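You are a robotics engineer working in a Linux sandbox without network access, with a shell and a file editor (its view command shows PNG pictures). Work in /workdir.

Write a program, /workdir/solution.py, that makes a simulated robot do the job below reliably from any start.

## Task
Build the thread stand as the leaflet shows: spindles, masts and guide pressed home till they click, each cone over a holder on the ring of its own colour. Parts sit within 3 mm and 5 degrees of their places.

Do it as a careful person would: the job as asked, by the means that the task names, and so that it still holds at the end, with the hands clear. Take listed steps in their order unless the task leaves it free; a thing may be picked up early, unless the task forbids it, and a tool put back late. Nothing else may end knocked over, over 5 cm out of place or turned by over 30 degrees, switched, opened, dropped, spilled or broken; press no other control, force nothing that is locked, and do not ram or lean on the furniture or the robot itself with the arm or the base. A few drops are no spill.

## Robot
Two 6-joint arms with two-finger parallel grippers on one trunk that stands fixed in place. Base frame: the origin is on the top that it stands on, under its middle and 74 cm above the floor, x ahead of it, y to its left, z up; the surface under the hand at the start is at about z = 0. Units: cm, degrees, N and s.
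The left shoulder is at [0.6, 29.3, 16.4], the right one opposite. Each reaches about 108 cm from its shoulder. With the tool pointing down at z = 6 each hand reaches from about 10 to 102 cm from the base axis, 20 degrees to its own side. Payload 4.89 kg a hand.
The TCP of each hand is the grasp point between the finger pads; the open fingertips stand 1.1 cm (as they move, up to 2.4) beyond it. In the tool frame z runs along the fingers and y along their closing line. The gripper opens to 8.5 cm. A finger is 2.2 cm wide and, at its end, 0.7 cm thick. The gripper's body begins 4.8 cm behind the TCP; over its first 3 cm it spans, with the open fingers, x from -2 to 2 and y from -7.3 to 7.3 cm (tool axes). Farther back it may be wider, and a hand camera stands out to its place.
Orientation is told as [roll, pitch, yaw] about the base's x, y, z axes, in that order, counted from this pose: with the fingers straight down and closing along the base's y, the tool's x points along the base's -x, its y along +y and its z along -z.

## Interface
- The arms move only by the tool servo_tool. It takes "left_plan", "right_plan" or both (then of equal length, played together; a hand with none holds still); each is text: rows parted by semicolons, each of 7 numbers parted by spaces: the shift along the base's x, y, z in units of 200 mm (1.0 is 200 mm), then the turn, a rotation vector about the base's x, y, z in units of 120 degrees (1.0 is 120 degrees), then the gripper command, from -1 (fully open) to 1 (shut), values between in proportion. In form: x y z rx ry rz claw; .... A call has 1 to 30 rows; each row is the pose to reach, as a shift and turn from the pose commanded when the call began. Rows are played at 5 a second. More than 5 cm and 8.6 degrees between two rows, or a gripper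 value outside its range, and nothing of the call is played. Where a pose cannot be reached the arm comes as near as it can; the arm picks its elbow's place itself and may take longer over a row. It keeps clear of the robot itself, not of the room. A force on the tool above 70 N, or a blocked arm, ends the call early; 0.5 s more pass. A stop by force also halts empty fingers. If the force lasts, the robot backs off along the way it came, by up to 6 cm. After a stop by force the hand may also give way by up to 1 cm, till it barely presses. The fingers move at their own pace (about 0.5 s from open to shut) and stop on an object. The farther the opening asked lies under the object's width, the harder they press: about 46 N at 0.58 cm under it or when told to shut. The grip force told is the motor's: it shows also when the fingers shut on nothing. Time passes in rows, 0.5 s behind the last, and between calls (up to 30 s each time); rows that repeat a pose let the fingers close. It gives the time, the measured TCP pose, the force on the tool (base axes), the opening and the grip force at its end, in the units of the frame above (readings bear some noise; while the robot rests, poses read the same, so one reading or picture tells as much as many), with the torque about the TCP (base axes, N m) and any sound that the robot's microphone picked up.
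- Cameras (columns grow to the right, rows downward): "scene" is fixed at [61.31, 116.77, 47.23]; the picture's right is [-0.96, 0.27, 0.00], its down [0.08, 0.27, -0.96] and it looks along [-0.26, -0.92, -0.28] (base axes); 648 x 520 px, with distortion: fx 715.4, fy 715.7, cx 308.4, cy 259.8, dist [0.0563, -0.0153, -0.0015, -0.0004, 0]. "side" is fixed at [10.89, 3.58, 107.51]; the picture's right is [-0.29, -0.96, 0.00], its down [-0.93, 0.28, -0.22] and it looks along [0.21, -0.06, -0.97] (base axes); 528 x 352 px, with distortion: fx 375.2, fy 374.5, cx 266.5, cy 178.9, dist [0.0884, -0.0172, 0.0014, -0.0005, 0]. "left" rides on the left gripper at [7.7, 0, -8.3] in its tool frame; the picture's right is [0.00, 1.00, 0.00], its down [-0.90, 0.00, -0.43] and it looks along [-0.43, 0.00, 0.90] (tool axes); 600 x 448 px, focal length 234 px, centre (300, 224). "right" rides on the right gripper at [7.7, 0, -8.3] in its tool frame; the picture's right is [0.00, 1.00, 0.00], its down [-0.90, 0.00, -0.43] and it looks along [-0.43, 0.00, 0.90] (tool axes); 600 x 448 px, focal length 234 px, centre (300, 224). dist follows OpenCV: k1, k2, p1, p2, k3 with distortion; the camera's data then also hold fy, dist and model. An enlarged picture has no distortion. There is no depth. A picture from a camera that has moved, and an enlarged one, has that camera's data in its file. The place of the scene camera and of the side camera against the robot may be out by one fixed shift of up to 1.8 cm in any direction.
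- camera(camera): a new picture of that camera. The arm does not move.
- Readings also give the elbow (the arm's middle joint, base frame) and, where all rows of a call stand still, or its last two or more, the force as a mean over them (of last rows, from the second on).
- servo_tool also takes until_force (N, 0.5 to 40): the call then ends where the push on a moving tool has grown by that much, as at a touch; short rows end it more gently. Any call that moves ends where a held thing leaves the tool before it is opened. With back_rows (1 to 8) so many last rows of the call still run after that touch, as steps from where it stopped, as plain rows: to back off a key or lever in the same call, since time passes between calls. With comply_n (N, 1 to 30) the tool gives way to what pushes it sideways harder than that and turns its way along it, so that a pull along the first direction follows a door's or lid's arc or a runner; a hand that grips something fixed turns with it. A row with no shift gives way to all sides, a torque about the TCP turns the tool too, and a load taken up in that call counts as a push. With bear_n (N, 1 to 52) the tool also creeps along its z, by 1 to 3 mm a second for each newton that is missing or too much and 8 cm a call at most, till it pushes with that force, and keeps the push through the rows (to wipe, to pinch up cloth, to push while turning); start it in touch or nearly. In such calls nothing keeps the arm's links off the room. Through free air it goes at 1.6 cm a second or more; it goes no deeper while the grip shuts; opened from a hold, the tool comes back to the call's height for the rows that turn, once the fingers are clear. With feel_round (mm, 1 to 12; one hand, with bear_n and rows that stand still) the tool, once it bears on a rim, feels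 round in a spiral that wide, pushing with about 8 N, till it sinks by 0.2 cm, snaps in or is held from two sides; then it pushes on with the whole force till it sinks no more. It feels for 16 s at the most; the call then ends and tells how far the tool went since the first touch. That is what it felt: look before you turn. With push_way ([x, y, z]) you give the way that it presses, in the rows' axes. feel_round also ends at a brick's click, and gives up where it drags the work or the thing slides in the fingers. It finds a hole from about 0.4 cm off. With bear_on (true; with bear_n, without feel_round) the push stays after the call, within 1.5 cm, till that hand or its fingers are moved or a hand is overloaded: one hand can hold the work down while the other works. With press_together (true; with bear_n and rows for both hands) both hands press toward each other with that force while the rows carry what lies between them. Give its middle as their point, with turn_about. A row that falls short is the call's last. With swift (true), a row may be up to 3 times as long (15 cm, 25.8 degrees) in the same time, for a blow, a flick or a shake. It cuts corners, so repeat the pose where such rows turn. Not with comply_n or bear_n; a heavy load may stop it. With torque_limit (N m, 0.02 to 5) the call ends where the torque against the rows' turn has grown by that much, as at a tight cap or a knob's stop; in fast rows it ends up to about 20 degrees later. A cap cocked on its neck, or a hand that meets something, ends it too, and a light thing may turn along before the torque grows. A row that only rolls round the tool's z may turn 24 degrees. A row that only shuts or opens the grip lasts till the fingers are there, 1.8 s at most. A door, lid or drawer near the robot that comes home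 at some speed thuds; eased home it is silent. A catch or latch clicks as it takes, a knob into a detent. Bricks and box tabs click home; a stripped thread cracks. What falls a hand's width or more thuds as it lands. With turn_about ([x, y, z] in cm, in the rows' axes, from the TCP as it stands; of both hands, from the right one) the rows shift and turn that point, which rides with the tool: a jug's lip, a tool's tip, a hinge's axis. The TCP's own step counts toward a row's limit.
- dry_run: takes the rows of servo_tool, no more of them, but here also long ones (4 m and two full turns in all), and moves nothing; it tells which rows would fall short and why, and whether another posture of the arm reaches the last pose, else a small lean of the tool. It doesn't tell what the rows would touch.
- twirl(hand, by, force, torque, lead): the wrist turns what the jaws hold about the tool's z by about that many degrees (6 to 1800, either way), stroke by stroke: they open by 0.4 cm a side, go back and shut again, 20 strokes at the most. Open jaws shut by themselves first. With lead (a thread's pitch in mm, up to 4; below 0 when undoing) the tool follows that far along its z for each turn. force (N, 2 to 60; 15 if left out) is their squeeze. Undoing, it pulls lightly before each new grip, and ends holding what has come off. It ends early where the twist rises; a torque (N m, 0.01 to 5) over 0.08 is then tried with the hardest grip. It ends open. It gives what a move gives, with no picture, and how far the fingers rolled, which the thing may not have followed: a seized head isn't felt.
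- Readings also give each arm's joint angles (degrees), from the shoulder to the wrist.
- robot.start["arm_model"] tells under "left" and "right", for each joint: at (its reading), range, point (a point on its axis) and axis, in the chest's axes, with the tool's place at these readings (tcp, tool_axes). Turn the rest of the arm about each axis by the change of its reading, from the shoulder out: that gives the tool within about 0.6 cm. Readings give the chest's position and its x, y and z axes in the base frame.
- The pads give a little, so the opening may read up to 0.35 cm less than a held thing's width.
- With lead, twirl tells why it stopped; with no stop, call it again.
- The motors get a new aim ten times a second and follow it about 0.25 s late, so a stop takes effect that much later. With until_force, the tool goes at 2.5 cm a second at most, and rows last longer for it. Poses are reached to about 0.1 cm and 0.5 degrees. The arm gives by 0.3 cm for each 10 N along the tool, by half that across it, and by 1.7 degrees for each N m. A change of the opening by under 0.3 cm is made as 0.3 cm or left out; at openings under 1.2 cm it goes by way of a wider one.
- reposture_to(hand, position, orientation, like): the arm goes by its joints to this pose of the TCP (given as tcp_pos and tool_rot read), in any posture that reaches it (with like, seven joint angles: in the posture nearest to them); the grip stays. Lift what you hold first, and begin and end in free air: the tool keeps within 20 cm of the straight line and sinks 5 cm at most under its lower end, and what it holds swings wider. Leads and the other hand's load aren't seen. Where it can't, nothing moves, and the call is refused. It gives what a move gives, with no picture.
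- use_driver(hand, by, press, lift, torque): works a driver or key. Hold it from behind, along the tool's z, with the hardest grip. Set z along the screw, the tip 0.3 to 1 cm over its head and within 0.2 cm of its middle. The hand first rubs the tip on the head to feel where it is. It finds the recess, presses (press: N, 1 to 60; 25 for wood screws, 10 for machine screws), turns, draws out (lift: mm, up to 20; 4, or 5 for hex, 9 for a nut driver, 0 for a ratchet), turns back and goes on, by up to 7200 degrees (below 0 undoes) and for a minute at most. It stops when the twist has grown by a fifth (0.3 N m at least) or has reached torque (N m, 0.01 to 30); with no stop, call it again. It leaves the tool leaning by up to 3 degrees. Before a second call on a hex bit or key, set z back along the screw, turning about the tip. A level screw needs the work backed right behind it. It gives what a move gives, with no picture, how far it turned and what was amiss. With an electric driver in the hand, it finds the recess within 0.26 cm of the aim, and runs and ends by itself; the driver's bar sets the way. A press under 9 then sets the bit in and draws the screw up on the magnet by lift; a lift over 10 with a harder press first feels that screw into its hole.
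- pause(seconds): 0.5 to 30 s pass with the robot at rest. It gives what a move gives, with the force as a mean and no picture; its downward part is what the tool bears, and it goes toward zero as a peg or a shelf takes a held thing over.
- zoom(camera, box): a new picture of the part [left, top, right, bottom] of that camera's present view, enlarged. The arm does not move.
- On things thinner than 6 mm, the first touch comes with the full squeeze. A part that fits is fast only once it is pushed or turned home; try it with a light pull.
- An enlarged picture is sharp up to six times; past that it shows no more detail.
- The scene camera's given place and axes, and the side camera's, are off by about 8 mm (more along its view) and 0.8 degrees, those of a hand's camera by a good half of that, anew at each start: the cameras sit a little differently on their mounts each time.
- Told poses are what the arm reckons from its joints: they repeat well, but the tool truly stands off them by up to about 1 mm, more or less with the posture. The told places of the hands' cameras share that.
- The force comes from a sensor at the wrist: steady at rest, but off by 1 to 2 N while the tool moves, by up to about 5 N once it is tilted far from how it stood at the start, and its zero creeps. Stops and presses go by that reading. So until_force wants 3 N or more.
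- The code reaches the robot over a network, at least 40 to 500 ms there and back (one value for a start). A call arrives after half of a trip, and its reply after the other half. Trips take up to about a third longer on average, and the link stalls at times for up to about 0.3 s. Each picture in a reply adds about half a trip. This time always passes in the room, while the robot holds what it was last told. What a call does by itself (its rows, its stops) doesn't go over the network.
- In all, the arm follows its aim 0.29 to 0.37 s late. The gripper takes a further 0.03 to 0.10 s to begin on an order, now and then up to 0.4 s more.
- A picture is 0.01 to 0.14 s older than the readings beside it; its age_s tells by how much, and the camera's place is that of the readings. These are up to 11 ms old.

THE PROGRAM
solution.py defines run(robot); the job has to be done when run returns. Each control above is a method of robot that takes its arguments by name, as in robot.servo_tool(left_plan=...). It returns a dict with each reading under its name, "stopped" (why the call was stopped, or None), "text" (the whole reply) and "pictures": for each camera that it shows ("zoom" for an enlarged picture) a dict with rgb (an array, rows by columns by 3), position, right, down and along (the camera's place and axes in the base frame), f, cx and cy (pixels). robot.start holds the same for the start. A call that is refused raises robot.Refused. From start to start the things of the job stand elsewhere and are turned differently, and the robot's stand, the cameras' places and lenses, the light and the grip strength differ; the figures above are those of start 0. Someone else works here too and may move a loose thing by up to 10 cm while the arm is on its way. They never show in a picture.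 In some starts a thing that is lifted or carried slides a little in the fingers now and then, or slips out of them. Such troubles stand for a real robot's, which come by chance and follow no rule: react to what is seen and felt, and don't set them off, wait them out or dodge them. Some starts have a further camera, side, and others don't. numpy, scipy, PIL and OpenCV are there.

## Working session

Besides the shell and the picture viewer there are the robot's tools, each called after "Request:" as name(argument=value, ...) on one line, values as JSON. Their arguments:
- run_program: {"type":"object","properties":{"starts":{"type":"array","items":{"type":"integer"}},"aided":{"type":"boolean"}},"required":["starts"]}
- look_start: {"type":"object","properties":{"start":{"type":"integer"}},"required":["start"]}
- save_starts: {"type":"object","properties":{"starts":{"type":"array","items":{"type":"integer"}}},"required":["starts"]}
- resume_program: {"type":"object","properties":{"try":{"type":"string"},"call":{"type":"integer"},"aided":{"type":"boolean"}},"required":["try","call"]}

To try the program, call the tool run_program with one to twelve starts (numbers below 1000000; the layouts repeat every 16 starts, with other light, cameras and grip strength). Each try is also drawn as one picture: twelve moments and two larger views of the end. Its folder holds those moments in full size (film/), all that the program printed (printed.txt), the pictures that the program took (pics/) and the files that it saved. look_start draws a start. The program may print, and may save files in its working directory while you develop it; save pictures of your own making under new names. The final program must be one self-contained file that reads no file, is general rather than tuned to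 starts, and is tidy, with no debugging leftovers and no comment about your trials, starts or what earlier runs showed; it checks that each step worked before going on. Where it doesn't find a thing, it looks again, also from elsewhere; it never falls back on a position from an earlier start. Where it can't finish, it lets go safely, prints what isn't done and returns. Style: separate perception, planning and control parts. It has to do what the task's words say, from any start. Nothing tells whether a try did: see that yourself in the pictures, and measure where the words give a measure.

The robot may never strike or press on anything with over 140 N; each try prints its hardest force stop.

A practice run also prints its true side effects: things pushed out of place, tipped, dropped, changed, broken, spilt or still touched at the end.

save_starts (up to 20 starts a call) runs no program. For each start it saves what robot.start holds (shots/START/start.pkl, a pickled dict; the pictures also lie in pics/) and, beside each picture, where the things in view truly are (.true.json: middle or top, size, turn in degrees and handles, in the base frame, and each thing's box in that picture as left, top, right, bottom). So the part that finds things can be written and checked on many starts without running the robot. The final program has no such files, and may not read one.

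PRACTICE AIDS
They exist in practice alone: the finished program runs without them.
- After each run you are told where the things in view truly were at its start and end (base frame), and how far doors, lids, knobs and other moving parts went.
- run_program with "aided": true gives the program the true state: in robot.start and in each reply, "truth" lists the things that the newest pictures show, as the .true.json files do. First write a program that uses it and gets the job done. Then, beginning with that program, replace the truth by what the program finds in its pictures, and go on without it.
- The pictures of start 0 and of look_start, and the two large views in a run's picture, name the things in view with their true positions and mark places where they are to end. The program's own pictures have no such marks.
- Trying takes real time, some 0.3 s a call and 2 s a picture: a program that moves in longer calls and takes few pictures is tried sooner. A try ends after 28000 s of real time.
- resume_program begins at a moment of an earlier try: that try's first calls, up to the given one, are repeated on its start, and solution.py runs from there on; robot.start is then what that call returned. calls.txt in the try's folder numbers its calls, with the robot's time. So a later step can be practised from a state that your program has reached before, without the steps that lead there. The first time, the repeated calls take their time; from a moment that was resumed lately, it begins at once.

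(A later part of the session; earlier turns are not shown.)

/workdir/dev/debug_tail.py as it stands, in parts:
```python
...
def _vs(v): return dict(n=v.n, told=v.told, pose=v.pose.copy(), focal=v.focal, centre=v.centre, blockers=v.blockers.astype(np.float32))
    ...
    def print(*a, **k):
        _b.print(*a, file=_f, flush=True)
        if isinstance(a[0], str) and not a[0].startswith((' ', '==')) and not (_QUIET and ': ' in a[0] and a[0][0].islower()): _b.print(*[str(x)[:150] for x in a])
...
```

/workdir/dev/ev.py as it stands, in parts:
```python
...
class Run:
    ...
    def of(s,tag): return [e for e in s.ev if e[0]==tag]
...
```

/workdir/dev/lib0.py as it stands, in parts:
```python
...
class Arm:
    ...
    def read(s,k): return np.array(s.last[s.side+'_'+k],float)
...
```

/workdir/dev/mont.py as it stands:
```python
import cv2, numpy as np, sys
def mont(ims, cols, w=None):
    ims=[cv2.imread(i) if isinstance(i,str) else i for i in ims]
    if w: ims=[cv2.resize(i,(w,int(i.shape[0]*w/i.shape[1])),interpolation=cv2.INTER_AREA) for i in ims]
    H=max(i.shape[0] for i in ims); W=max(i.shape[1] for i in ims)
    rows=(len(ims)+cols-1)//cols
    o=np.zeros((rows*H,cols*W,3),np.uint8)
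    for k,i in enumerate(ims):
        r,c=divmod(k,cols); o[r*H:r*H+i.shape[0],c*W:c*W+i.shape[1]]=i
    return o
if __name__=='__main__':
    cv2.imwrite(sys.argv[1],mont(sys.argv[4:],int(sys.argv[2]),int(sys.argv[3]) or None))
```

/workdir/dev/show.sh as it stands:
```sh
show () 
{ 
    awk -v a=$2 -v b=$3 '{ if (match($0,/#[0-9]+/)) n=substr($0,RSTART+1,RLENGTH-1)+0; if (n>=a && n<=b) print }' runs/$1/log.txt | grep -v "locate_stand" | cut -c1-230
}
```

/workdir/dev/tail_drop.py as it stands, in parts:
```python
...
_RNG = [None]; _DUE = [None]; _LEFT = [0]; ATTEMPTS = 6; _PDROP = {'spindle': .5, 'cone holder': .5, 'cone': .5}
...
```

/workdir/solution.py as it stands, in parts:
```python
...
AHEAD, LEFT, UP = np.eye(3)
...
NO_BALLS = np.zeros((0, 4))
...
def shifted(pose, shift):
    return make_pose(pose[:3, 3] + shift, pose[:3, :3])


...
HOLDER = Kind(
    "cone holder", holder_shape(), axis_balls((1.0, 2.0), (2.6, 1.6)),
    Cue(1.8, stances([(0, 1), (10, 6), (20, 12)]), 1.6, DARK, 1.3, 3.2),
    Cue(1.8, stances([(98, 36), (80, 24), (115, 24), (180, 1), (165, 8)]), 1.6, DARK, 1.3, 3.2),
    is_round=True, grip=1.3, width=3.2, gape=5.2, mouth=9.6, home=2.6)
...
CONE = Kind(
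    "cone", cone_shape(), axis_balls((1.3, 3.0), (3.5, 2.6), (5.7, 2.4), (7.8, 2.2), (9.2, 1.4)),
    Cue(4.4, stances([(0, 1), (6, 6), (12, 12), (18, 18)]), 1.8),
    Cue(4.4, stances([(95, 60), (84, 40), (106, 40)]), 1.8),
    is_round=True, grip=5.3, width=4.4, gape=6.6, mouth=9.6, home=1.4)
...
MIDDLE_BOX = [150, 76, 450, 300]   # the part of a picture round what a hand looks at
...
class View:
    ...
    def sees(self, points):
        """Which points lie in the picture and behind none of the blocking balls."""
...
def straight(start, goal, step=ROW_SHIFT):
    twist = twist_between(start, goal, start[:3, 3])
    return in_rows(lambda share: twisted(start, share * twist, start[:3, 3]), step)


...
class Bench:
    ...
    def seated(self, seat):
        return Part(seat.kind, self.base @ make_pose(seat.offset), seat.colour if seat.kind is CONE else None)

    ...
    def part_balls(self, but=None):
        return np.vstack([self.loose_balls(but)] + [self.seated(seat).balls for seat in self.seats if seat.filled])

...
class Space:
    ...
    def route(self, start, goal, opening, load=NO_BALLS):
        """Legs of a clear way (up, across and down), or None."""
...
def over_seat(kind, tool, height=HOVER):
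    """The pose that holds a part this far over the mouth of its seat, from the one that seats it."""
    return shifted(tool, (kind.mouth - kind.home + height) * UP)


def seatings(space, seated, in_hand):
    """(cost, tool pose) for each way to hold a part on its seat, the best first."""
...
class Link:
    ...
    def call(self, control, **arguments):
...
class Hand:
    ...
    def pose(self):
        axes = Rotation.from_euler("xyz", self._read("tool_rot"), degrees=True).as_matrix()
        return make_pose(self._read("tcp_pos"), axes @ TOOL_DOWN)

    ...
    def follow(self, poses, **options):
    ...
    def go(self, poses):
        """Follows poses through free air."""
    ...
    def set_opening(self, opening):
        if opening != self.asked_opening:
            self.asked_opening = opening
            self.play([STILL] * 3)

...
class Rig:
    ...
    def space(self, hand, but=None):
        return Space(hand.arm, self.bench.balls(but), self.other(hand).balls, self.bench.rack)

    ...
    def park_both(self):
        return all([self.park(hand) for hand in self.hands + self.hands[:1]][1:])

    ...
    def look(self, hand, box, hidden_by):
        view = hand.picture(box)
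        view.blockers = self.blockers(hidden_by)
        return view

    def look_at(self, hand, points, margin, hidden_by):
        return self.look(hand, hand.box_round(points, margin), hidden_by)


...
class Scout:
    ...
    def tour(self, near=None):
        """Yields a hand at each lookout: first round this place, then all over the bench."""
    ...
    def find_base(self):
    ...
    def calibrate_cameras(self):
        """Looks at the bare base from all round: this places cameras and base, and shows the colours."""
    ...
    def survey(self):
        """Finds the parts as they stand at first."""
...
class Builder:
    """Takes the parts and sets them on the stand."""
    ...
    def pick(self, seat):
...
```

View /workdir/start0/pics/000_side.png

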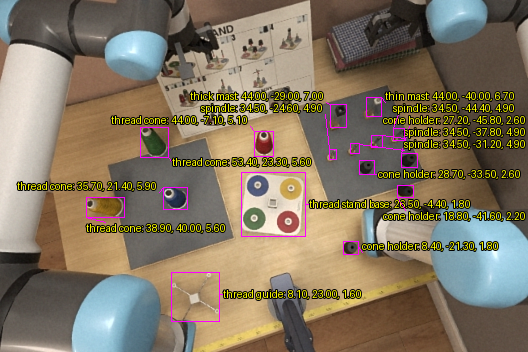

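View /workdir/start0/pics/000_scene.png

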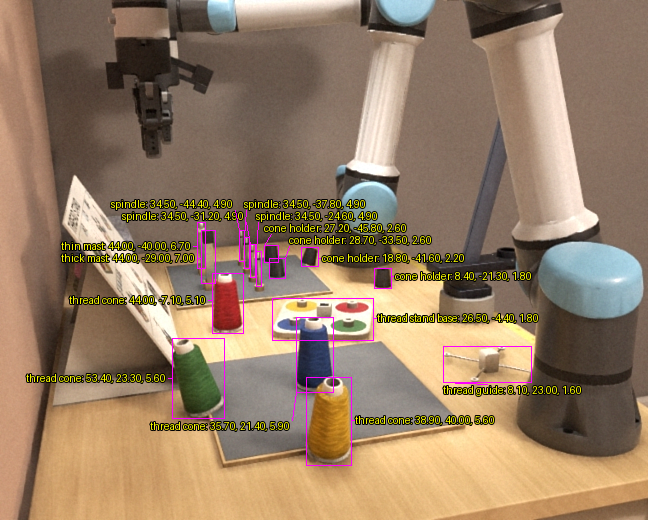

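```bash
cd /workdir; for d in runs/00[6-9]_* runs/010_*; do echo "--- $d"; grep -n -B1 "slipped\|left the tool" $d/log.txt 2>/dev/null| grep -v "^--" | cut -c1-170 | grep -A0 "slipped\|left the tool\|DROP" | head -12; done 2>&1 | head -120
```

```text
--- runs/006_start0
--- runs/007_start11
--- runs/007_start4
--- runs/007_start6
--- runs/007_start7
--- runs/008_start0
--- runs/008_start1
98:    #210 right {} stop [21.79, -14.73, 17.26] F [-0.7, -0.1, 0.8] op 0.0 {'heard': 'thud', 'stopped in row 4 (right hand)': 'the held thing left the tool; the commande
99:cone holder on the yellow ring: the part has slipped from the fingers
--- runs/008_start2
--- runs/008_start3
73:    #170 right {} stop [35.31, 4.83, 13.26] F [0.6, -0.5, -0.4] op 0.0 {'stopped in row 1 (right hand)': 'the held thing left the tool; the commanded pose is now the m
74:Stopped: the part has slipped from the fingers.
--- runs/008_start4
--- runs/008_start5
142:    #299 left {} stop [43.71, 16.98, 21.71] F [-1.1, 1.0, -0.4] op 0.0 {'heard': 'thud', 'stopped in row 4 (left hand)': 'the held thing left the tool; the commanded 
143:cone on the green ring: the part has slipped from the fingers
--- runs/008_start6
167:    #348 left {} stop [35.92, 18.46, 25.74] F [0.0, 0.1, -0.5] op 0.19 {'heard': 'thud', 'stopped in row 5 (left hand)': 'the held thing left the tool; the commanded 
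168:cone on the red ring: the part has slipped from the fingers
--
176:    #371 left {} stop [34.97, 17.94, 25.74] F [-0.1, -0.2, -0.2] op 0.06 {'heard': 'thud', 'stopped in row 5 (left hand)': 'the held thing left the tool; the commande
177:cone on the red ring: the part has slipped from the fingers
--- runs/008_start7
--- runs/009_start0
--- runs/009_start1
--- runs/009_start2
--- runs/010_start0
104-  #240 DROP cone holder from [ 31.84 -14.08  17.04] base [26.45 -4.54] -> [('cone holder', [32.7, -17.2, 1.6], 97)]
105:cone holder on the green ring: it has slipped from the fingers
152-  #341 DROP cone holder from [23.87 16.34  5.71] base [26.48 -4.54] -> [('cone holder', [23.4, 16.2, 2.4], 97)]
153:cone holder on the blue ring: it has slipped from the fingers
154:    #343 right {} stop [23.88, 16.43, 13.03] F [0.3, 0.0, -0.5] op 0.0 {'stopped in row 3 (right hand)': 'the held thing left the tool; the commanded pose is now the 
155:cone holder on the blue ring: stopped in row 3 (right hand): the held thing left the tool; the commanded pose is now the measured one
194-  #436 DROP cone from [23.92  1.77 21.69] base [26.48 -4.54] -> [('thread cone', [43.8, 11.6, 3.1], 95)]
195:cone on the green ring: it has slipped from the fingers
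222-  #500 DROP cone from [20.27 -7.09 20.18] base [26.38 -4.44] -> [('thread cone', [20.2, -7.0, 6.5], 0)]
223:cone on the red ring: it has slipped from the fingers
232-  #524 DROP cone from [ 29.07 -10.61  21.76] base [26.38 -4.44] -> [('thread cone', [39.9, -8.4, 2.3], 96)]
233:cone on the yellow ring: it has slipped from the fingers
--- runs/010_start1
40-  #100 DROP spindle from [21.94  4.3  15.26] base [27.71  0.8 ] -> [('spindle', [22.0, 4.2, 5.6], 4)]
41:spindle on the red ring: it has slipped from the fingers
114-  #239 DROP cone holder from [34.23 -7.47 17.15] base [27.65  0.85] -> [('cone holder', [52.0, -2.9, 1.6], 97)]
115:cone holder on the green ring: it has slipped from the fingers
165-  #349 DROP cone from [31.27  6.66 17.88] base [27.68  0.83] -> [('thread cone', [31.2, 6.7, 6.5], 0)]
166:cone on the green ring: it has slipped from the fingers
192-  #415 DROP cone from [22.32  4.34 17.38] base [27.68  0.86] -> [('thread cone', [21.9, 4.5, 6.5], 0)]
193:cone on the red ring: it has slipped from the fingers
202-  #437 DROP thin mast from [27.7   0.88 27.05] base [27.68  0.86] -> [('thin mast', [27.1, -11.9, 0.7], 89)]
203:thin mast: it has slipped from the fingers
--
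211:    #458 right {} stop [23.87, -12.95, 15.59] F [-0.4, 0.1, -0.4] op 0.0 {'stopped in row 4 (right hand)': 'the held thing left the tool; the commanded pose is now th
--- runs/010_start10
46-  #106 DROP spindle from [25.15  2.74 19.89] base [27.11  0.6 ] -> [('spindle', [25.0, -4.2, 1.8], 90)]
47:spindle on the green ring: it has slipped from the fingers
283-  #467 DROP thin mast from [34.96 -7.19 26.02] base [27.08  0.54] -> [('thin mast', [38.4, -5.4, 0.7], 89)]
284:thin mast: it has slipped from the fingers
--- runs/010_start13
40-  #98 DROP spindle from [22.8   2.17 12.8 ] base [29.21  0.13] -> [('spindle', [22.7, 2.2, 5.6], 0)]
41:spindle on the green ring: it has slipped from the fingers
151-  #360 DROP cone holder from [35.09 -4.33 17.21] base [29.17  0.14] -> [('cone holder', [34.1, -11.0, 1.6], 97)]
152:cone holder on the blue ring: it has slipped from the fingers
198-  #464 DROP cone from [31.18  6.52 17.59] base [29.17  0.08] -> [('thread cone', [31.2, 6.5, 6.5], 0)]
199:cone on the blue ring: it has slipped from the fingers
211-  #490 DROP cone from [22.74  2.08 18.15] base [29.19  0.08] -> [('thread cone', [22.9, 2.1, 6.5], 0)]
212:cone on the green ring: it has slipped from the fingers
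221-  #512 DROP thin mast from [29.21  0.03 26.98] base [29.19  0.08] -> [('thin mast', [31.6, -1.6, 7.3], 10)]
222:thin mast: it has slipped from the fingers
--- runs/010_start15
60-  #139 DROP spindle from [30.66 -9.47 19.73] base [ 35.37 -14.18] -> [('spindle', [31.7, -16.7, 1.8], 90)]
61:spindle on the yellow ring: it has slipped from the fingers
98-  #180 DROP cone holder from [40.24 -9.29 14.62] base [ 35.35 -14.17] -> [('cone holder', [40.2, -9.3, 4.4], 0)]
99:cone holder on the red ring: it has slipped from the fingers
107-  #202 DROP thick mast from [ 35.34 -14.26  18.12] base [ 35.35 -14.17] -> [('thick mast', [35.5, -14.2, 7.7], 0)]
108:thick mast: it has slipped from the fingers
--
205:guide: it has slipped from the fingers
--
207:guide: stopped in row 3 (left hand): the held thing left the tool; the commanded pose is now the measured one
--- runs/010_start3
48-  #113 DROP spindle from [ 34.53 -14.58  19.91] base [28.39  4.15] -> [('spindle', [34.9, -14.3, 4.9], 9)]
49:spindle on the blue ring: it has slipped from the fingers
89-  #194 DROP spindle from [36.35 -3.61 19.81] base [28.42  4.18] -> [('spindle', [52.9, 2.1, 0.4], 90)]
90:spindle on the red ring: it has slipped from the fingers
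150-  #304 DROP cone holder from [21.62  3.37 13.79] base [28.39  4.16] -> [('cone holder', [21.6, 3.4, 4.4], 0)]
151:cone holder on the blue ring: it has slipped from the fingers
161-  #337 DROP cone holder from [29.29 -2.5  13.81] base [28.43  4.17] -> [('cone holder', [29.2, -2.6, 4.4], 0)]
162:cone holder on the green ring: it has slipped from the fingers
170-  #359 DROP thick mast from [28.46  4.2  18.15] base [28.43  4.17] -> [('thick mast', [28.4, 4.1, 7.7], 0)]
171:thick mast: it has slipped from the fingers
203-  #422 DROP cone from [33.85 23.71 21.7 ] base [28.39  4.17] -> [('thread cone', [35.1, 30.5, 5.9], 0)]
204:cone on the yellow ring: it has slipped from the fingers
--- runs/010_start8
121-  #267 DROP cone holder from [ 34.94 -19.41  16.62] base [30.42 -0.55] -> [('cone holder', [29.5, -24.8, 2.4], 97)]
122:cone holder on the blue ring: it has slipped from the fingers
141-  #316 DROP thick mast from [30.42 -0.66 18.19] base [30.38 -0.58] -> [('thick mast', [30.4, -0.6, 7.7], 0)]
142:thick mast: it has slipped from the fingers
220-  #477 DROP thin mast from [30.28 -0.69 27.16] base [30.38 -0.55] -> [('thin mast', [30.4, -0.6, 17.4], 0)]
221:thin mast: it has slipped from the fingers
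--
263:guide: it has slipped from the fingers
--- runs/010_start9
39-  #103 DROP spindle from [ 34.32 -20.62  19.83] base [25.79 -1.03] -> [('spindle', [34.9, -25.9, 4.9], 8)]
40:spindle on the yellow ring: it has slipped from the fingers
89-  #214 DROP cone holder from [20.34  3.03 17.15] base [25.77 -1.04] -> [('cone holder', [17.7, -26.2, 1.6], 97)]
90:cone holder on the yellow ring: it has slipped from the fingers
129-  #300 DROP cone holder from [29.6  -7.32 16.75] base [25.74 -1.03] -> [('cone holder', [32.0, -12.1, 1.6], 97)]
130:cone holder on the green ring: it has slipped from the fingers
149-  #349 DROP thick mast from [25.79 -1.06 18.18] base [25.76 -0.99] -> [('thick mast', [25.8, -1.0, 7.7], 0)]
150:thick mast: it has slipped from the fingers
192-  #434 DROP cone from [27.01  6.58 25.85] base [25.76 -1.01] -> [('thread cone', [38.8, 19.6, 3.1], 95)]
193:cone on the yellow ring: it has slipped from the fingers
239-  #535 DROP thin mast from [ 43.48 -28.37  23.68] base [25.75 -1.  ] -> [('thin mast', [51.6, -35.6, 1.4], 83)]
240:thin mast: it has slipped from the fingers
```

```bash
cd /workdir; grep -n "DROP\|FAILED\|RECOVERED" runs/010_*/log.txt | cut -c1-230 | sed 's/runs.010_//; s/.log.txt//' | grep -i "spindle\|mast\|guide"
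```

```text
start0:71:  #163 DROP spindle from [20.21 -7.14 10.74] base [26.45 -4.45] -> [('spindle', [20.2, -7.0, 5.6], 0)]
start0:74:  RECOVERED spindle
start0:82:  #190 DROP spindle from [ 29.04 -10.66  10.15] base [26.45 -4.46] -> [('spindle', [29.1, -10.7, 5.6], 0)]
start0:89:  RECOVERED spindle
start0:175:  #399 DROP thick mast from [26.35 -4.48 15.67] base [26.46 -4.54] -> [('thick mast', [26.5, -4.5, 7.7], 0)]
start0:186:  RECOVERED thick mast
start0:269:  #611 DROP thin mast from [26.32 -4.41 24.48] base [26.4  -4.48] -> [('thin mast', [26.4, -4.4, 17.4], 0)]
start0:298:FAILED thin mast the thin mast could not be set
start1:40:  #100 DROP spindle from [21.94  4.3  15.26] base [27.71  0.8 ] -> [('spindle', [22.0, 4.2, 5.6], 4)]
start1:61:  RECOVERED spindle
start1:69:  #165 DROP spindle from [23.82 -4.92 10.39] base [27.66  0.85] -> [('spindle', [24.1, -4.9, 5.6], 0)]
start1:93:FAILED spindle on the yellow ring the spindle on the yellow ring could not be set
start1:101:FAILED spindle on the blue ring the spindle on the blue ring could not be set
start1:202:  #437 DROP thin mast from [27.7   0.88 27.05] base [27.68  0.86] -> [('thin mast', [27.1, -11.9, 0.7], 89)]
start1:297:FAILED thin mast the thin mast could not be set
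start10:46:  #106 DROP spindle from [25.15  2.74 19.89] base [27.11  0.6 ] -> [('spindle', [25.0, -4.2, 1.8], 90)]
start10:224:FAILED spindle on the green ring the spindle on the green ring could not be set
start10:232:FAILED spindle on the red ring the spindle on the red ring could not be set
start10:240:FAILED spindle on the yellow ring the spindle on the yellow ring could not be set
start10:283:  #467 DROP thin mast from [34.96 -7.19 26.02] base [27.08  0.54] -> [('thin mast', [38.4, -5.4, 0.7], 89)]
start10:414:FAILED thin mast the thin mast could not be set
start13:40:  #98 DROP spindle from [22.8   2.17 12.8 ] base [29.21  0.13] -> [('spindle', [22.7, 2.2, 5.6], 0)]
start13:60:  RECOVERED spindle
start13:68:  #165 DROP spindle from [27.07 -6.35 10.21] base [29.2   0.15] -> [('spindle', [27.2, -6.4, 5.6], 0)]
start13:128:FAILED spindle on the red ring the spindle on the red ring could not be set
start13:144:FAILED spindle on the yellow ring search failed
start13:221:  #512 DROP thin mast from [29.21  0.03 26.98] base [29.19  0.08] -> [('thin mast', [31.6, -1.6, 7.3], 10)]
start13:396:FAILED thin mast search failed
start15:60:  #139 DROP spindle from [30.66 -9.47 19.73] base [ 35.37 -14.18] -> [('spindle', [31.7, -16.7, 1.8], 90)]
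start15:74:FAILED spindle on the yellow ring the spindle on the yellow ring could not be set
start15:82:FAILED spindle on the blue ring the spindle on the blue ring could not be set
start15:90:FAILED spindle on the green ring the spindle on the green ring could not be set
start15:107:  #202 DROP thick mast from [ 35.34 -14.26  18.12] base [ 35.35 -14.17] -> [('thick mast', [35.5, -14.2, 7.7], 0)]
start15:133:  RECOVERED thick mast
start15:154:  #301 DROP thin mast from [ 35.36 -14.17  24.46] base [ 35.35 -14.15] -> [('thin mast', [35.5, -14.2, 17.4], 0)]
start15:182:  RECOVERED thin mast
start15:203:  #360 DROP guide from [ 35.57 -14.81  27.52] base [ 35.51 -14.7 ] -> [('thread guide', [35.6, -14.8, 23.5], 0)]
start15:221:FAILED guide the guide could not be set
start3:48:  #113 DROP spindle from [ 34.53 -14.58  19.91] base [28.39  4.15] -> [('spindle', [34.9, -14.3, 4.9], 9)]
start3:73:  RECOVERED spindle
start3:89:  #194 DROP spindle from [36.35 -3.61 19.81] base [28.42  4.18] -> [('spindle', [52.9, 2.1, 0.4], 90)]
start3:130:FAILED spindle on the red ring the spindle on the red ring could not be set
start3:170:  #359 DROP thick mast from [28.46  4.2  18.15] base [28.43  4.17] -> [('thick mast', [28.4, 4.1, 7.7], 0)]
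start3:195:  RECOVERED thick mast
start3:284:  #600 DROP guide from [28.97 31.84 20.32] base [28.4   4.16] -> [('thread guide', [27.2, 24.7, 2.4], 0)]
start3:300:  RECOVERED guide
start8:141:  #316 DROP thick mast from [30.42 -0.66 18.19] base [30.38 -0.58] -> [('thick mast', [30.4, -0.6, 7.7], 0)]
start8:162:  RECOVERED thick mast
start8:220:  #477 DROP thin mast from [30.28 -0.69 27.16] base [30.38 -0.55] -> [('thin mast', [30.4, -0.6, 17.4], 0)]
start8:240:  RECOVERED thin mast
start8:261:  #520 DROP guide from [30.53 -0.57 27.62] base [30.4  -0.58] -> [('thread guide', [30.4, -0.6, 23.5], 0)]
start8:327:FAILED guide the guide could not be set
start9:39:  #103 DROP spindle from [ 34.32 -20.62  19.83] base [25.79 -1.03] -> [('spindle', [34.9, -25.9, 4.9], 8)]
start9:53:  RECOVERED spindle
start9:149:  #349 DROP thick mast from [25.79 -1.06 18.18] base [25.76 -0.99] -> [('thick mast', [25.8, -1.0, 7.7], 0)]
start9:171:  RECOVERED thick mast
start9:239:  #535 DROP thin mast from [ 43.48 -28.37  23.68] base [25.75 -1.  ] -> [('thin mast', [51.6, -35.6, 1.4], 83)]
start9:251:  RECOVERED thin mast
start9:258:  #584 DROP guide from [30.13 13.26 26.84] base [25.79 -1.  ] -> [('thread guide', [28.9, 9.7, 1.6], 180)]
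start9:312:FAILED guide the guide could not be set
```

```bash
cd /workdir; source dev/show.sh; show 010_start3 194 262 | grep -v recognise | head -50; echo; show 010_start15 139 175 | head -30
```

```text
  #194 DROP spindle from [36.35 -3.61 19.81] base [28.42  4.18] -> [('spindle', [52.9, 2.1, 0.4], 90)]
spindle on the red ring: it has slipped from the fingers
  #247 confirm spindle sup [0.58] moved [ 0.78 -0.29 -0.74 -2.32  6.12 -3.01] [52.8   2.17  0.9 ] tilt 83.3 ERR [-0.1   0.07  0.5 ] true tilt 90 cpu 0.2
    #249 left {'until_force': 6} stop [52.52, 5.12, 3.59] F [-1.5, 1.4, 0.8] op 2.58 
  #251 confirm spindle sup [0.85 0.84] moved [-0.01 -0.03  0.01 -6.72  2.02 -2.14] [52.95  2.17  0.43] tilt 90.0 ERR [0.05 0.07 0.03] true tilt 90 cpu 0.5
spindle on the red ring: the fingers shut to 0.0 cm, which is not its width
spindle on the red ring: neither hand can get at it
spindle on the red ring: neither hand can get at it
spindle on the red ring: neither hand can get at it
spindle on the red ring: neither hand can get at it
FAILED spindle on the red ring the spindle on the red ring could not be set
== cone holder on the yellow ring  (#255 t=326 real=394)
  #262 confirm cone holder sup [0.8] moved [-0.11  0.01 -0.14 -0.14  0.32  2.66] [ 22.98 -11.48   2.58] tilt 0.5 ERR [-0.02  0.12 -0.02] true tilt 0 cpu 0.0

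  #139 DROP spindle from [30.66 -9.47 19.73] base [ 35.37 -14.18] -> [('spindle', [31.7, -16.7, 1.8], 90)]
spindle on the yellow ring: it has slipped from the fingers
  #145 recognise spindle/2 at [30.5  -9.45  1.41] sup 0.00 
  #146 recognise spindle/1 at [ 40.29 -19.1    2.3 ] sup 0.27 
  #147 recognise spindle/1 at [ 30.59 -19.3    2.3 ] sup 0.30 
  #148 recognise spindle/1 at [ 30.79 -14.15   2.3 ] sup 0.75 [ 31.52 -16.62   1.88] tilt 88.9 ERR [-0.18  0.08  0.08] true tilt 90
  #152 confirm spindle sup [0.71] moved [-0.06  0.04 -0.38  1.95  0.96 -0.93] [ 31.53 -16.58   1.65] tilt 86.8 ERR [-0.17  0.12 -0.15] true tilt 90 cpu 0.1
    #154 right {'until_force': 6} stop [31.29, -14.36, 4.3] F [1.7, -1.9, 2.2] op 2.58 
  #156 confirm spindle sup [0.67 0.62] moved [-0.04  0.01 -0.2   1.08  0.54 -0.09] [ 31.5  -16.57   1.53] tilt 85.6 ERR [-0.2   0.13 -0.27] true tilt 90 cpu 0.1
spindle on the yellow ring: the fingers shut to 0.0 cm, which is not its width
spindle on the yellow ring: neither hand can get at it
spindle on the yellow ring: neither hand can get at it
spindle on the yellow ring: neither hand can get at it
spindle on the yellow ring: neither hand can get at it
FAILED spindle on the yellow ring the spindle on the yellow ring could not be set
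== spindle on the blue ring  (#159 t=196 real=229)
spindle on the blue ring: neither hand can get at it
spindle on the blue ring: neither hand can get at it
spindle on the blue ring: neither hand can get at it
spindle on the blue ring: neither hand can get at it
spindle on the blue ring: neither hand can get at it
spindle on the blue ring: neither hand can get at it
FAILED spindle on the blue ring the spindle on the blue ring could not be set
== spindle on the green ring  (#159 t=196 real=237)
spindle on the green ring: neither hand can get at it
spindle on the green ring: neither hand can get at it
spindle on the green ring: neither hand can get at it
spindle on the green ring: neither hand can get at it
spindle on the green ring: neither hand can get at it
spindle on the green ring: neither hand can get at it
```

```bash
cd /workdir; source dev/show.sh; show 010_start10 106 360 | grep -v "recognise.*sup 0.[0-3]" | head -70
```

```text
  #106 DROP spindle from [25.15  2.74 19.89] base [27.11  0.6 ] -> [('spindle', [25.0, -4.2, 1.8], 90)]
spindle on the green ring: it has slipped from the fingers
  #116 recognise spindle/1 at [22.42 -2.94  2.3 ] sup 0.56 [25.02 -3.97  2.53] tilt 83.2 ERR [0.02 0.23 0.73] true tilt 90
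  #119 recognise spindle/1 at [28.16 -5.91  2.3 ] sup 0.45 [24.89 -3.87  2.52] tilt 68.2 ERR [-0.11  0.33  0.72] true tilt 90
  #120 recognise spindle/1 at [19.82 23.98  0.9 ] sup 0.40 
  #138 recognise spindle/0 at [ 34.3 -31.8   1.6] sup 0.53 [ 34.46 -32.66   4.93] tilt 1.9 ERR [-0.04  0.14  0.03] true tilt 0
  #139 recognise spindle/0 at [ 34.1 -38.1   1.6] sup 0.41 [ 34.47 -39.3    4.9 ] tilt 2.1 ERR [-0.03  0.1   0.  ] true tilt 0
  #162 recognise spindle/1 at [20.39 13.15  0.9 ] sup 0.43 [23.79 12.93  0.83] tilt 90.2 ERR [-8.21  7.73 -4.67] true tilt 0
  #195 recognise spindle/1 at [34.22 -8.19  0.9 ] sup 0.44 [30.44 -8.64  1.89] tilt 102.0 ERR [ 5.44 -4.44  0.09] true tilt 90
  #208 recognise spindle/1 at [34.2   9.23  0.9 ] sup 0.45 [30.63  9.67  1.9 ] tilt 102.2 ERR [-1.37  4.47 -3.6 ] true tilt 0
  #209 recognise spindle/1 at [20.19  9.44  0.9 ] sup 0.43 [23.58  9.8   1.89] tilt 83.5 ERR [-8.42  4.6  -3.61] true tilt 0
  #230 recognise spindle/1 at [23.79  5.6   2.3 ] sup 0.45 [22.72  2.78  2.98] tilt 100.3 ERR [-2.28  6.98  1.18] true tilt 90
  #243 recognise spindle/1 at [46.89 20.23  0.9 ] sup 0.41 [43.98 21.    1.54] tilt 98.1 ERR [11.98 15.8  -3.96] true tilt 0
  #244 recognise spindle/1 at [26.77 -0.24  2.3 ] sup 0.42 [23.82  0.3   3.14] tilt 81.6 ERR [-1.18  4.5   1.34] true tilt 90
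  #250 recognise spindle/1 at [51.14 13.13  0.9 ] sup 0.43 [47.84 13.6   0.64] tilt 88.8 ERR [15.84  8.4  -4.86] true tilt 0
  #277 recognise spindle/0 at [52.46 17.45  1.6 ] sup 0.42 [52.18 18.32  4.87] tilt 10.4 ERR [20.18 13.12 -0.63] true tilt 0
  #287 recognise spindle/1 at [ 51.22 -51.6    0.9 ] sup 0.43 [ 48.51 -50.73   1.61] tilt 102.9 ERR [ 14.01 -11.33  -3.29] true tilt 0
  #306 recognise spindle/1 at [ 54.07 -21.58   0.9 ] sup 0.47 [ 55.7  -19.99   1.69] tilt 103.2 ERR [21.2  12.81 -3.21] true tilt 0
  #314 recognise spindle/1 at [22.24 -3.86  2.3 ] sup 0.60 [25.39 -4.4   2.1 ] tilt 89.0 ERR [ 0.39 -0.2   0.3 ] true tilt 90
  #322 recognise spindle/1 at [54.06 20.57  0.9 ] sup 0.47 [56.18 18.67  1.77] tilt 86.1 ERR [24.18 13.47 -3.73] true tilt 0
  #331 recognise spindle/0 at [52.4  17.81  1.6 ] sup 0.43 [52.79 18.13  4.74] tilt 13.9 ERR [20.79 12.93 -0.76] true tilt 0
  #335 recognise spindle/1 at [23.4 -3.6  2.3] sup 0.78 [25.04 -4.13  1.9 ] tilt 87.3 ERR [0.04 0.07 0.1 ] true tilt 90
  #341 confirm spindle sup [0.79] moved [ 0.01 -0.07  0.04 -1.29 -2.48 -0.15] [25.05 -4.19  1.74] tilt 90.1 ERR [ 0.05  0.01 -0.06] true tilt 90 cpu 0.0
    #343 left {'until_force': 6} stop [22.53, -2.6, 4.59] F [-0.9, -0.2, -1.0] op 2.64 
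  #345 confirm spindle sup [0.73 0.68] moved [-0.02  0.02  0.02 -0.68  0.49  0.02] [25.03 -4.18  1.77] tilt 90.0 ERR [ 0.03  0.02 -0.03] true tilt 90 cpu 0.1
spindle on the green ring: the fingers shut to 0.0 cm, which is not its width
  #353 confirm spindle sup [0.64] moved [-0.39 -0.65 -0.01  0.11  0.33 -7.04] [24.91 -4.41  1.79] tilt 89.7 ERR [ 0.01  0.09 -0.01] true tilt 90 cpu 0.1
    #355 left {'until_force': 6} stop [22.51, -2.5, 4.53] F [-1.3, 0.4, -1.2] op 2.59 
  #357 confirm spindle sup [0.67 0.56] moved [-0.02 -0.01  0.02 -1.74  1.59 -0.2 ] [24.9  -4.41  1.82] tilt 89.5 ERR [0.   0.09 0.02] true tilt 90 cpu 0.1
spindle on the green ring: the fingers shut to 0.0 cm, which is not its width
```

```bash
cd /workdir/dev; cat > q1.py <<'E'
from ev import *
ims=[]
for st,ns in ((3,(249,250,251,252)),(15,(154,155,156,157)),(10,(343,344,345,346))):
    r=Run(10,st)
    for e in r.of('call'):
        if e[1] in ns:
            s='left' if st!=15 else 'right'
            print(st,e[1],e[2],{k:(str(v)[-70:]) for k,v in e[3].items()},{k:v for k,v in e[4].items() if (k.startswith(s) and 'joint' not in k and 'elbow' not in k) or 'stop' in k})
            if e[1] in r.files: ims.append(cv2.imread(r.files[e[1]]))
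cv2.imwrite('a.png',mont(ims,3))
E
python3 q1.py
```

```text
3 249 servo_tool {'left_plan': '56 0.38824;0.00235 -0.00227 -0.11608 0.00031 -0.00173 -0.00187 0.38824', 'until_force': '6'} {'stopped': "stopped in row 6 (left hand): the force on the tool changed by as much as was asked; the commanded pose now lies on the row's line, as far along as the tool got", 'left_tcp_pos': [52.52, 5.12, 3.59], 'left_tool_rot': [17.3, -34.1, -99.0], 'left_force': [-1.5, 1.4, 0.8], 'left_torque': [-0.12, 0.01, 0.0], 'left_opening': 2.58, 'left_finger_force': 0.0, 'stopped in row 6 (left hand)': "the force on the tool changed by as much as was asked; the commanded pose now lies on the row's line, as far along as the tool got"}
3 250 servo_tool {'left_plan': '0.00000 0.00000 0.00598 0.00000 -0.00000 0.00000 0.38824'} {'stopped': None, 'left_tcp_pos': [52.62, 5.09, 3.7], 'left_tool_rot': [17.3, -34.1, -99.0], 'left_force': [-0.7, 0.9, 0.6], 'left_torque': [-0.07, 0.0, 0.02], 'left_opening': 2.58, 'left_finger_force': 0.0}
3 251 zoom {'camera': 'left', 'box': '[225, 209, 350, 302]'} {'stopped': None}
3 252 servo_tool {'left_plan': '.00000 1.00000;0.00000 0.00000 0.00000 0.00000 0.00000 0.00000 1.00000'} {'stopped': None, 'left_tcp_pos': [52.6, 5.1, 3.67], 'left_tool_rot': [17.3, -34.1, -99.5], 'left_force': [-0.4, 1.1, 0.6], 'left_mean force': [-0.48, 1.09, 0.62], 'left_torque': [-0.09, 0.0, 0.02], 'left_opening': 0.0, 'left_finger_force': 35.7}
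15 154 servo_tool {'right_plan': '254 0.38824;0.00099 0.00017 -0.08117 -0.00116 -0.00007 0.00318 0.38824', 'until_force': '6'} {'stopped': "stopped in row 5 (right hand): the force on the tool changed by as much as was asked; the commanded pose now lies on the row's line, as far along as the tool got", 'right_tcp_pos': [31.29, -14.36, 4.3], 'right_tool_rot': [-19.6, 39.0, -91.6], 'right_force': [1.7, -1.9, 2.2], 'right_torque': [0.02, 0.11, -0.05], 'right_opening': 2.58, 'right_finger_force': 0.0, 'stopped in row 5 (right hand)': "the force on the tool changed by as much as was asked; the commanded pose now lies on the row's line, as far along as the tool got"}
15 155 servo_tool {'right_plan': '-0.00000 0.00000 0.00598 0.00000 0.00000 -0.00000 0.38824'} {'stopped': None, 'right_tcp_pos': [31.26, -14.35, 4.4], 'right_tool_rot': [-19.7, 39.0, -91.7], 'right_force': [0.9, -1.4, 1.7], 'right_torque': [-0.03, 0.03, -0.08], 'right_opening': 2.58, 'right_finger_force': 0.1}
15 156 zoom {'camera': 'right', 'box': '[163, 234, 445, 445]'} {'stopped': None}
15 157 servo_tool {'right_plan': '.00000 1.00000;0.00000 0.00000 0.00000 0.00000 0.00000 0.00000 1.00000'} {'stopped': None, 'right_tcp_pos': [31.36, -14.37, 4.55], 'right_tool_rot': [-19.6, 39.1, -91.7], 'right_force': [2.4, -2.5, 6.0], 'right_mean force': [1.98, -2.18, 5.64], 'right_torque': [0.1, 0.09, -0.11], 'right_opening': 0.0, 'right_finger_force': 50.1}
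10 343 servo_tool {'left_plan': '76 0.38824;-0.00150 -0.00023 -0.05863 0.00179 0.00030 -0.00114 0.38824', 'until_force': '6'} {'stopped': "stopped in row 3 (left hand): the force on the tool changed by as much as was asked; the commanded pose now lies on the row's line, as far along as the tool got", 'left_tcp_pos': [22.53, -2.6, 4.59], 'left_tool_rot': [-20.3, -40.8, -16.0], 'left_force': [-0.9, -0.2, -1.0], 'left_torque': [-0.16, -0.31, 0.0], 'left_opening': 2.64, 'left_finger_force': 0.1, 'stopped in row 3 (left hand)': "the force on the tool changed by as much as was asked; the commanded pose now lies on the row's line, as far along as the tool got"}
10 344 servo_tool {'left_plan': '0.00000 0.00000 0.00598 -0.00000 -0.00000 -0.00000 0.38824'} {'stopped': None, 'left_tcp_pos': [22.52, -2.63, 4.67], 'left_tool_rot': [-19.6, -40.8, -16.5], 'left_force': [-1.0, 0.1, -1.9], 'left_torque': [-0.17, -0.3, -0.04], 'left_opening': 2.64, 'left_finger_force': 0.0}
10 345 zoom {'camera': 'left', 'box': '[248, 190, 381, 290]'} {'stopped': None}
10 346 servo_tool {'left_plan': '.00000 1.00000;0.00000 0.00000 0.00000 0.00000 0.00000 0.00000 1.00000'} {'stopped': None, 'left_tcp_pos': [22.49, -2.54, 5.0], 'left_tool_rot': [-19.7, -41.0, -16.3], 'left_force': [-2.1, 2.9, 5.5], 'left_mean force': [-2.13, 2.34, 4.03], 'left_torque': [-0.13, -0.33, -0.01], 'left_opening': 0.0, 'left_finger_force': 34.6}
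```

View /workdir/dev/a.png

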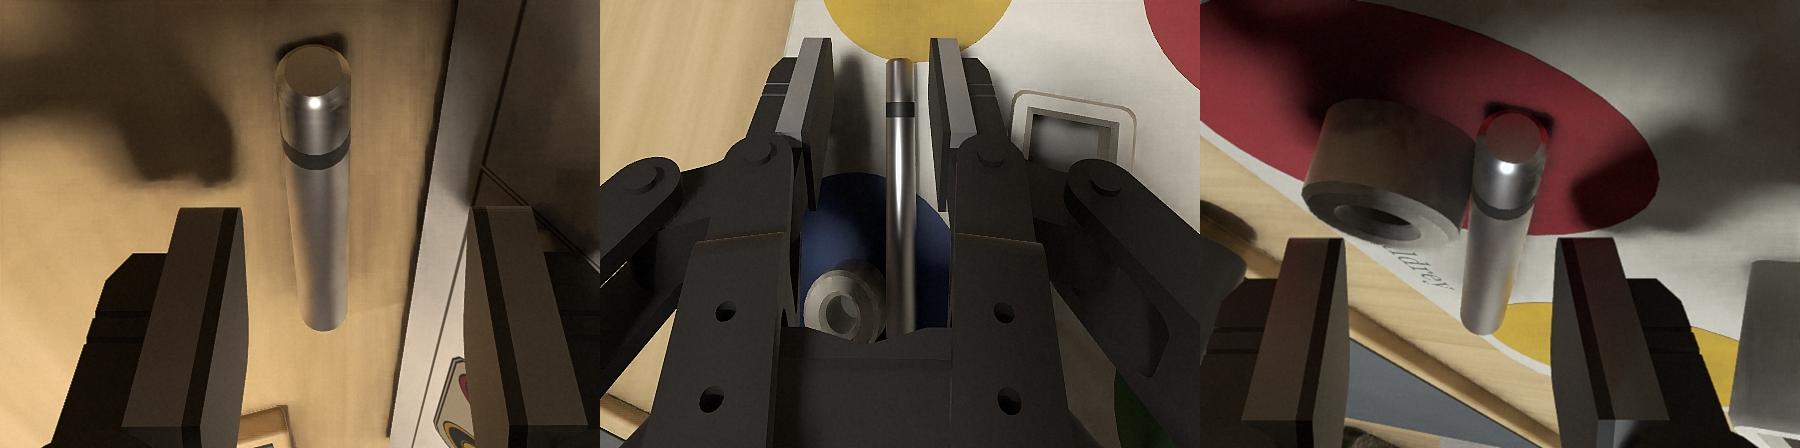

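```bash
cd /workdir; source dev/show.sh; show 010_start1 165 215 | grep -v "recognise.*sup 0.[0-3]" | head -30; echo; show 010_start15 360 400 | grep -v "recognise.*sup 0.[0-3]" | head -22; echo;  show 010_start0 611 660 | grep -v "recognise.*sup 0.[0-3]" | head -24
```

```text
  #165 DROP spindle from [23.82 -4.92 10.39] base [27.66  0.85] -> [('spindle', [24.1, -4.9, 5.6], 0)]
spindle on the yellow ring: it does not go onto its seat
  #173 measure_held spindle sup [0.   0.44] moved [ 0.94 -0.03 -0.33  0.08 -5.76 -0.16] [24.61 -4.92  9.31] tilt 6.2 ERR [ 0.51 -0.02  1.11] true tilt 0 cpu 0.4
  #179 measure_held spindle sup [0.   0.46] moved [ 0.04 -0.01 -0.67 -0.53  2.28  0.43] [24.43 -4.91  8.93] tilt 2.4 ERR [ 0.83 -0.01  0.43] true tilt 5 cpu 0.3
    #182 right {'until_force': 5} stop [23.32, -4.91, 11.59] F [0.1, 0.3, 1.1] op 0.82 
    #183 right {'bear_n': 10, 'feel_round': 5, 'push_way': [0, 0, -1]}  [23.63, -4.42, 11.5] F [-2.9, -1.0, 8.2] op 0.82 {'the right tool went since the first touch': '[0.3, 0.48, -0.09]'}
    #184 right {'until_force': 10} stop [23.64, -4.48, 11.47] F [-0.1, 0.2, 1.4] op 0.82 
    #185 right {'bear_n': 10, 'feel_round': 5, 'push_way': [0, 0, -1]} stop [23.54, -4.24, 10.13] F [-1.5, -0.3, 1.8] op 0.74 {'the right tool went since the first touch': '[-0.08, 0.23, -1.33]', 'stopped in row 3 (right hand)': '
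    #186 right {'until_force': 10} stop [23.55, -4.22, 10.13] F [-0.7, -0.2, 1.6] op 0.74 
    #187 right {'until_force': 12} stop [23.57, -4.2, 10.13] F [-0.5, -0.3, 1.7] op 0.74 
    #188 right {'until_force': 22} stop [23.65, -4.19, 10.11] F [0.1, -0.6, 2.4] op 0.74 
    #189 right {'until_force': 32}  [23.78, -4.15, 9.45] F [3.2, -4.1, 29.7] op 0.82 
    #197 right {'until_force': 5}  [24.09, -4.9, 11.25] F [-0.6, 0.3, 0.3] op 0.0 
  #203 confirm spindle sup [0.41] moved [-0.6   2.76  0.06 22.08 -0.94 -1.96] [23.42 -3.72  5.26] tilt 22.1 ERR [-2.58 -0.92  3.46] true tilt 90 cpu 0.2
spindle on the yellow ring: it is no longer where it was seen
  #212 recognise spindle/1 at [28.55 -3.62  2.3 ] sup 0.77 [25.99 -2.74  1.73] tilt 88.1 ERR [-0.01  0.06 -0.07] true tilt 90
spindle on the yellow ring: neither hand can get at it
spindle on the yellow ring: neither hand can get at it
spindle on the yellow ring: neither hand can get at it
FAILED spindle on the yellow ring the spindle on the yellow ring could not be set
== spindle on the blue ring  (#212 t=324 real=412)
spindle on the blue ring: neither hand can get at it
spindle on the blue ring: neither hand can get at it
spindle on the blue ring: neither hand can get at it
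spindle on the blue ring: neither hand can get at it
spindle on the blue ring: neither hand can get at it
spindle on the blue ring: neither hand can get at it
FAILED spindle on the blue ring the spindle on the blue ring could not be set
== cone holder on the green ring  (#212 t=324 real=417)

  #360 DROP guide from [ 35.57 -14.81  27.52] base [ 35.51 -14.7 ] -> [('thread guide', [35.6, -14.8, 23.5], 0)]
    #361 left {}  [35.61, -14.84, 27.63] F [0.6, -0.2, 3.6] op 0.0 {'stops so far': '1, the hardest at 78 N'}
guide: it has slipped from the fingers
    #362 left {} stop [37.8, -8.91, 28.58] F [0.4, -0.4, 1.0] op 0.0 {'stops so far': '1, the hardest at 78 N', 'stopped in row 3 (left hand)': 'the held thing left the tool; the commanded pose is now the measured one'}
guide: stopped in row 3 (left hand): the held thing left the tool; the commanded pose is now the measured one
    #363 left {}  [35.48, 19.31, 34.96] F [0.7, -0.5, 0.2] op 0.0 {'stops so far': '1, the hardest at 78 N'}
    #364 left {}  [35.47, 19.31, 35.07] F [0.9, 0.3, -0.1] op 0.0 {'stops so far': '1, the hardest at 78 N'}
    #365 right {}  [39.73, -13.31, 27.98] F [0.8, -1.0, -0.7] op 3.37 {'stops so far': '1, the hardest at 78 N'}
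    #366 right {}  [40.05, -13.14, 21.12] F [4.3, 3.3, 27.5] op 3.84 {'stops so far': '1, the hardest at 78 N'}
    #367 right {}  [40.13, -13.17, 21.01] F [9.4, 6.2, 51.6] op 4.05 {'stops so far': '1, the hardest at 78 N'}
guide: the right arm fell short of a pose
    #368 right {} stop [40.24, -13.09, 21.11] F [0.7, 1.4, 8.4] op 4.49 {'stops so far': '2, the hardest at 83 N', 'stopped in row 1 (right hand)': 'the force on the tool passed its limit at 83 N (the readings are from after the s
guide: stopped in row 1 (right hand): the force on the tool passed its limit at 83 N (the readings are from after the stop); the commanded pose is now the measured one
    #369 right {}  [40.15, -12.98, 21.14] F [9.8, 10.2, 34.6] op 3.94 {'stops so far': '2, the hardest at 83 N'}
    #370 right {}  [40.16, -12.98, 21.02] F [16.9, 17.1, 58.2] op 4.08 {'stops so far': '2, the hardest at 83 N'}
guide: the right arm fell short of a pose
    #371 right {} stop [40.2, -13.17, 20.97] F [2.1, -5.4, 6.4] op 5.47 {'stops so far': '3, the hardest at 87 N', 'stopped in row 1 (right hand)': 'the force on the tool passed its limit at 87 N (the readings are from after the s
guide: stopped in row 1 (right hand): the force on the tool passed its limit at 87 N (the readings are from after the stop); the commanded pose is now the measured one
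FAILED guide the guide could not be set
    #372 right {}  [40.21, -13.04, 22.84] F [1.6, -3.2, 2.8] op 3.54 {'stops so far': '3, the hardest at 87 N'}
    #373 right {}  [35.48, -48.63, 35.01] F [0.9, -0.9, 1.0] op 3.37 {'stops so far': '3, the hardest at 87 N'}
    #374 right {}  [35.52, -48.75, 34.98] F [1.2, -1.0, 0.4] op 3.37 {'stops so far': '3, the hardest at 87 N'}

  #611 DROP thin mast from [26.32 -4.41 24.48] base [26.4  -4.48] -> [('thin mast', [26.4, -4.4, 17.4], 0)]
thin mast: it does not go onto its seat
  #618 measure_held thin mast sup [0.66 0.54] moved [ 0.04 -0.02 -0.04  0.19 -0.2  -1.01] [26.46 -4.4  22.73] tilt 0.6 ERR [-0.04 -0.1   2.63] true tilt 1 dyaw -1.2 cpu 0.3
    #621 right {'until_force': 5} stop [26.35, -4.35, 24.48] F [0.5, 0.1, 0.3] op 0.82 
    #622 right {'bear_n': 10, 'feel_round': 5, 'push_way': [0, 0, -1]}  [26.71, -4.36, 24.34] F [-3.6, 3.0, 7.4] op 0.82 {'the right tool went since the first touch': '[0.34, -0.04, -0.11]'}
    #623 right {'until_force': 10} stop [26.71, -4.36, 24.33] F [-3.9, 1.1, 1.4] op 0.82 
    #624 right {'bear_n': 10, 'feel_round': 5, 'push_way': [0, 0, -1]}  [26.26, -4.36, 24.33] F [1.1, 1.8, 5.2] op 0.82 {'the right tool went since the first touch': '[-0.44, 0.03, -0.02]'}
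    #625 right {'until_force': 10} stop [26.27, -4.36, 24.33] F [0.5, 0.9, 1.4] op 0.82 
    #626 right {'bear_n': 10, 'feel_round': 5, 'push_way': [0, 0, -1]}  [26.68, -4.61, 24.35] F [-5.7, 7.6, 7.5] op 0.82 {'the right tool went since the first touch': '[0.4, -0.22, 0.0]'}
    #627 right {'until_force': 12} stop [26.65, -4.62, 24.34] F [-3.1, 4.6, 0.4] op 0.82 
    #628 right {'bear_n': 10, 'feel_round': 5, 'push_way': [0, 0, -1]}  [26.62, -4.46, 24.31] F [-1.0, 2.0, 7.5] op 0.82 {'the right tool went since the first touch': '[-0.1, 0.22, -0.02]'}
thin mast: it does not go onto its seat
  #634 measure_held thin mast sup [0.61 0.52] moved [-0.16  0.07 -0.05  0.39  0.84 -0.24] [26.36 -4.4  22.63] tilt 0.8 ERR [-0.04 -0.1   2.43] true tilt 1 dyaw -1.6 cpu 0.3
    #637 right {'until_force': 5} stop [26.33, -4.37, 24.35] F [-0.2, 0.9, -0.2] op 0.82 
    #638 right {'bear_n': 10, 'feel_round': 5, 'push_way': [0, 0, -1]}  [26.58, -4.54, 24.36] F [-3.9, 3.5, 6.8] op 0.82 {'the right tool went since the first touch': '[0.24, -0.22, 0.01]'}
    #639 right {'until_force': 10} stop [26.58, -4.53, 24.37] F [-1.4, 3.3, 1.0] op 0.82 
    #640 right {'bear_n': 10, 'feel_round': 5, 'push_way': [0, 0, -1]}  [26.27, -3.93, 24.33] F [-5.0, -7.9, 7.5] op 0.82 {'the right tool went since the first touch': '[-0.32, 0.62, -0.01]'}
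    #641 right {'until_force': 10} stop [26.29, -3.98, 24.33] F [-2.0, -3.5, 2.4] op 0.82 
    #642 right {'bear_n': 10, 'feel_round': 5, 'push_way': [0, 0, -1]}  [26.26, -3.95, 24.33] F [-4.7, -6.7, 7.7] op 0.82 {'the right tool went since the first touch': '[-0.07, -0.01, 0.0]'}
    #643 right {'until_force': 12} stop [26.24, -3.95, 24.33] F [-1.6, -5.4, 1.9] op 0.82 
    #644 right {'bear_n': 10, 'feel_round': 5, 'push_way': [0, 0, -1]}  [26.21, -3.94, 24.32] F [-2.6, -3.9, 8.9] op 0.82 {'the right tool went since the first touch': '[-0.07, -0.01, 0.01]'}
thin mast: it does not go onto its seat
  #650 measure_held thin mast sup [0.57 0.5 ] moved [ 0.01 -0.17 -0.06 -0.88  0.73 -1.34] [26.44 -4.64 22.71] tilt 1.1 ERR [ 0.04 -0.04  2.51] true tilt 1 dyaw -2.8 cpu 0.3
thin mast: the right arm fell short of a pose
```

```bash
cd /workdir; cat > dev/tail_data.py <<'E'


# ---------------- data set of fallen parts ----------------
_SHOTS = []
def _build(self):
    self.rig.park_both(); self.scout.find_base(); self.scout.calibrate_cameras(); self.scout.survey(); self.rig.park_both()
    _RNG[0] = np.random.default_rng(int(abs(self.rig.link.robot.start['pictures']['scene']['f']) * 1000) + 5)
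    nears = []
    for seat in self.bench.seats:
        if seat.kind in (HOLDER, CONE): continue
        _LEFT[0] = 1
        try:
            hand = self.pick(seat)
            options = seatings(self.rig.space(hand), self.bench.seated(seat), hand.held.pose)
            legs = self.rig.space(hand).route(hand.pose, over_seat(seat.kind, options[0][1]), hand.opening, hand.load)
            _DUE[0] = int(_RNG[0].integers(2, sum(map(len, legs)) - 1))
            for leg in legs: hand.go(leg)
        except Lost as e: nears.append(e.place)
        except Setback as e: print('setback', e)
        for h in self.rig.hands:
            h.held = None; h.set_opening(8.5)
            try: h.follow(straight(h.pose, shifted(h.pose, max(0.1, 28 - h.pose[2, 3]) * UP)))
            except Setback: pass
    self.rig.park_both()
    T = self.rig.link.call('camera', camera='scene')['truth']
    _EV.append(('bench', self.bench.base, [(p.kind.name, p.pose, p.colour) for p in self.bench.loose], self.bench.empty_cups, self.bench.rack, T, nears))
    from itertools import islice
    for hand in chain(islice(self.scout.tour(nears[0]), 3), islice(self.scout.tour(nears[-2]), 2), islice(self.scout.tour(), 6)):
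        for box in (MIDDLE_BOX, None):
            v = self.rig.look(hand, box, NO_BALLS); _EV.append(('wide', box, _vs(v), _TRUTH[0]))
        for t in list(_TRUTH[0]):
            c = np.array(t['centre'])
            if t['name'] in ('spindle', 'thick mast', 'thin mast', 'thread guide') and v.sees(c[None]) and norm(c - v.eye) < 52:
                z = self.rig.look_at(hand, c[None], 6.0 if t['name'] == 'spindle' else 8.5, self.bench.part_balls()); _EV.append(('shot', t, _vs(z), _TRUTH[0]))
Builder.build = _build
E
dev/mk.sh debug_tail.py tail_drop.py tail_data.py; cat dev/mk.sh; python3 -c "import ast;ast.parse(open('solution.py').read())"; tail -3 solution.py
```

```text
1841 solution.py
#!/bin/bash
cd /workdir; cat src/[a-f]_*.py > solution.py
for f in "$@"; do cat dev/$f >> solution.py; done
python3 -c "import ast;ast.parse(open('solution.py').read())" && wc -l solution.py
            if t['name'] in ('spindle', 'thick mast', 'thin mast', 'thread guide') and v.sees(c[None]) and norm(c - v.eye) < 52:
                z = self.rig.look_at(hand, c[None], 6.0 if t['name'] == 'spindle' else 8.5, self.bench.part_balls()); _EV.append(('shot', t, _vs(z), _TRUTH[0]))
Builder.build = _build
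```

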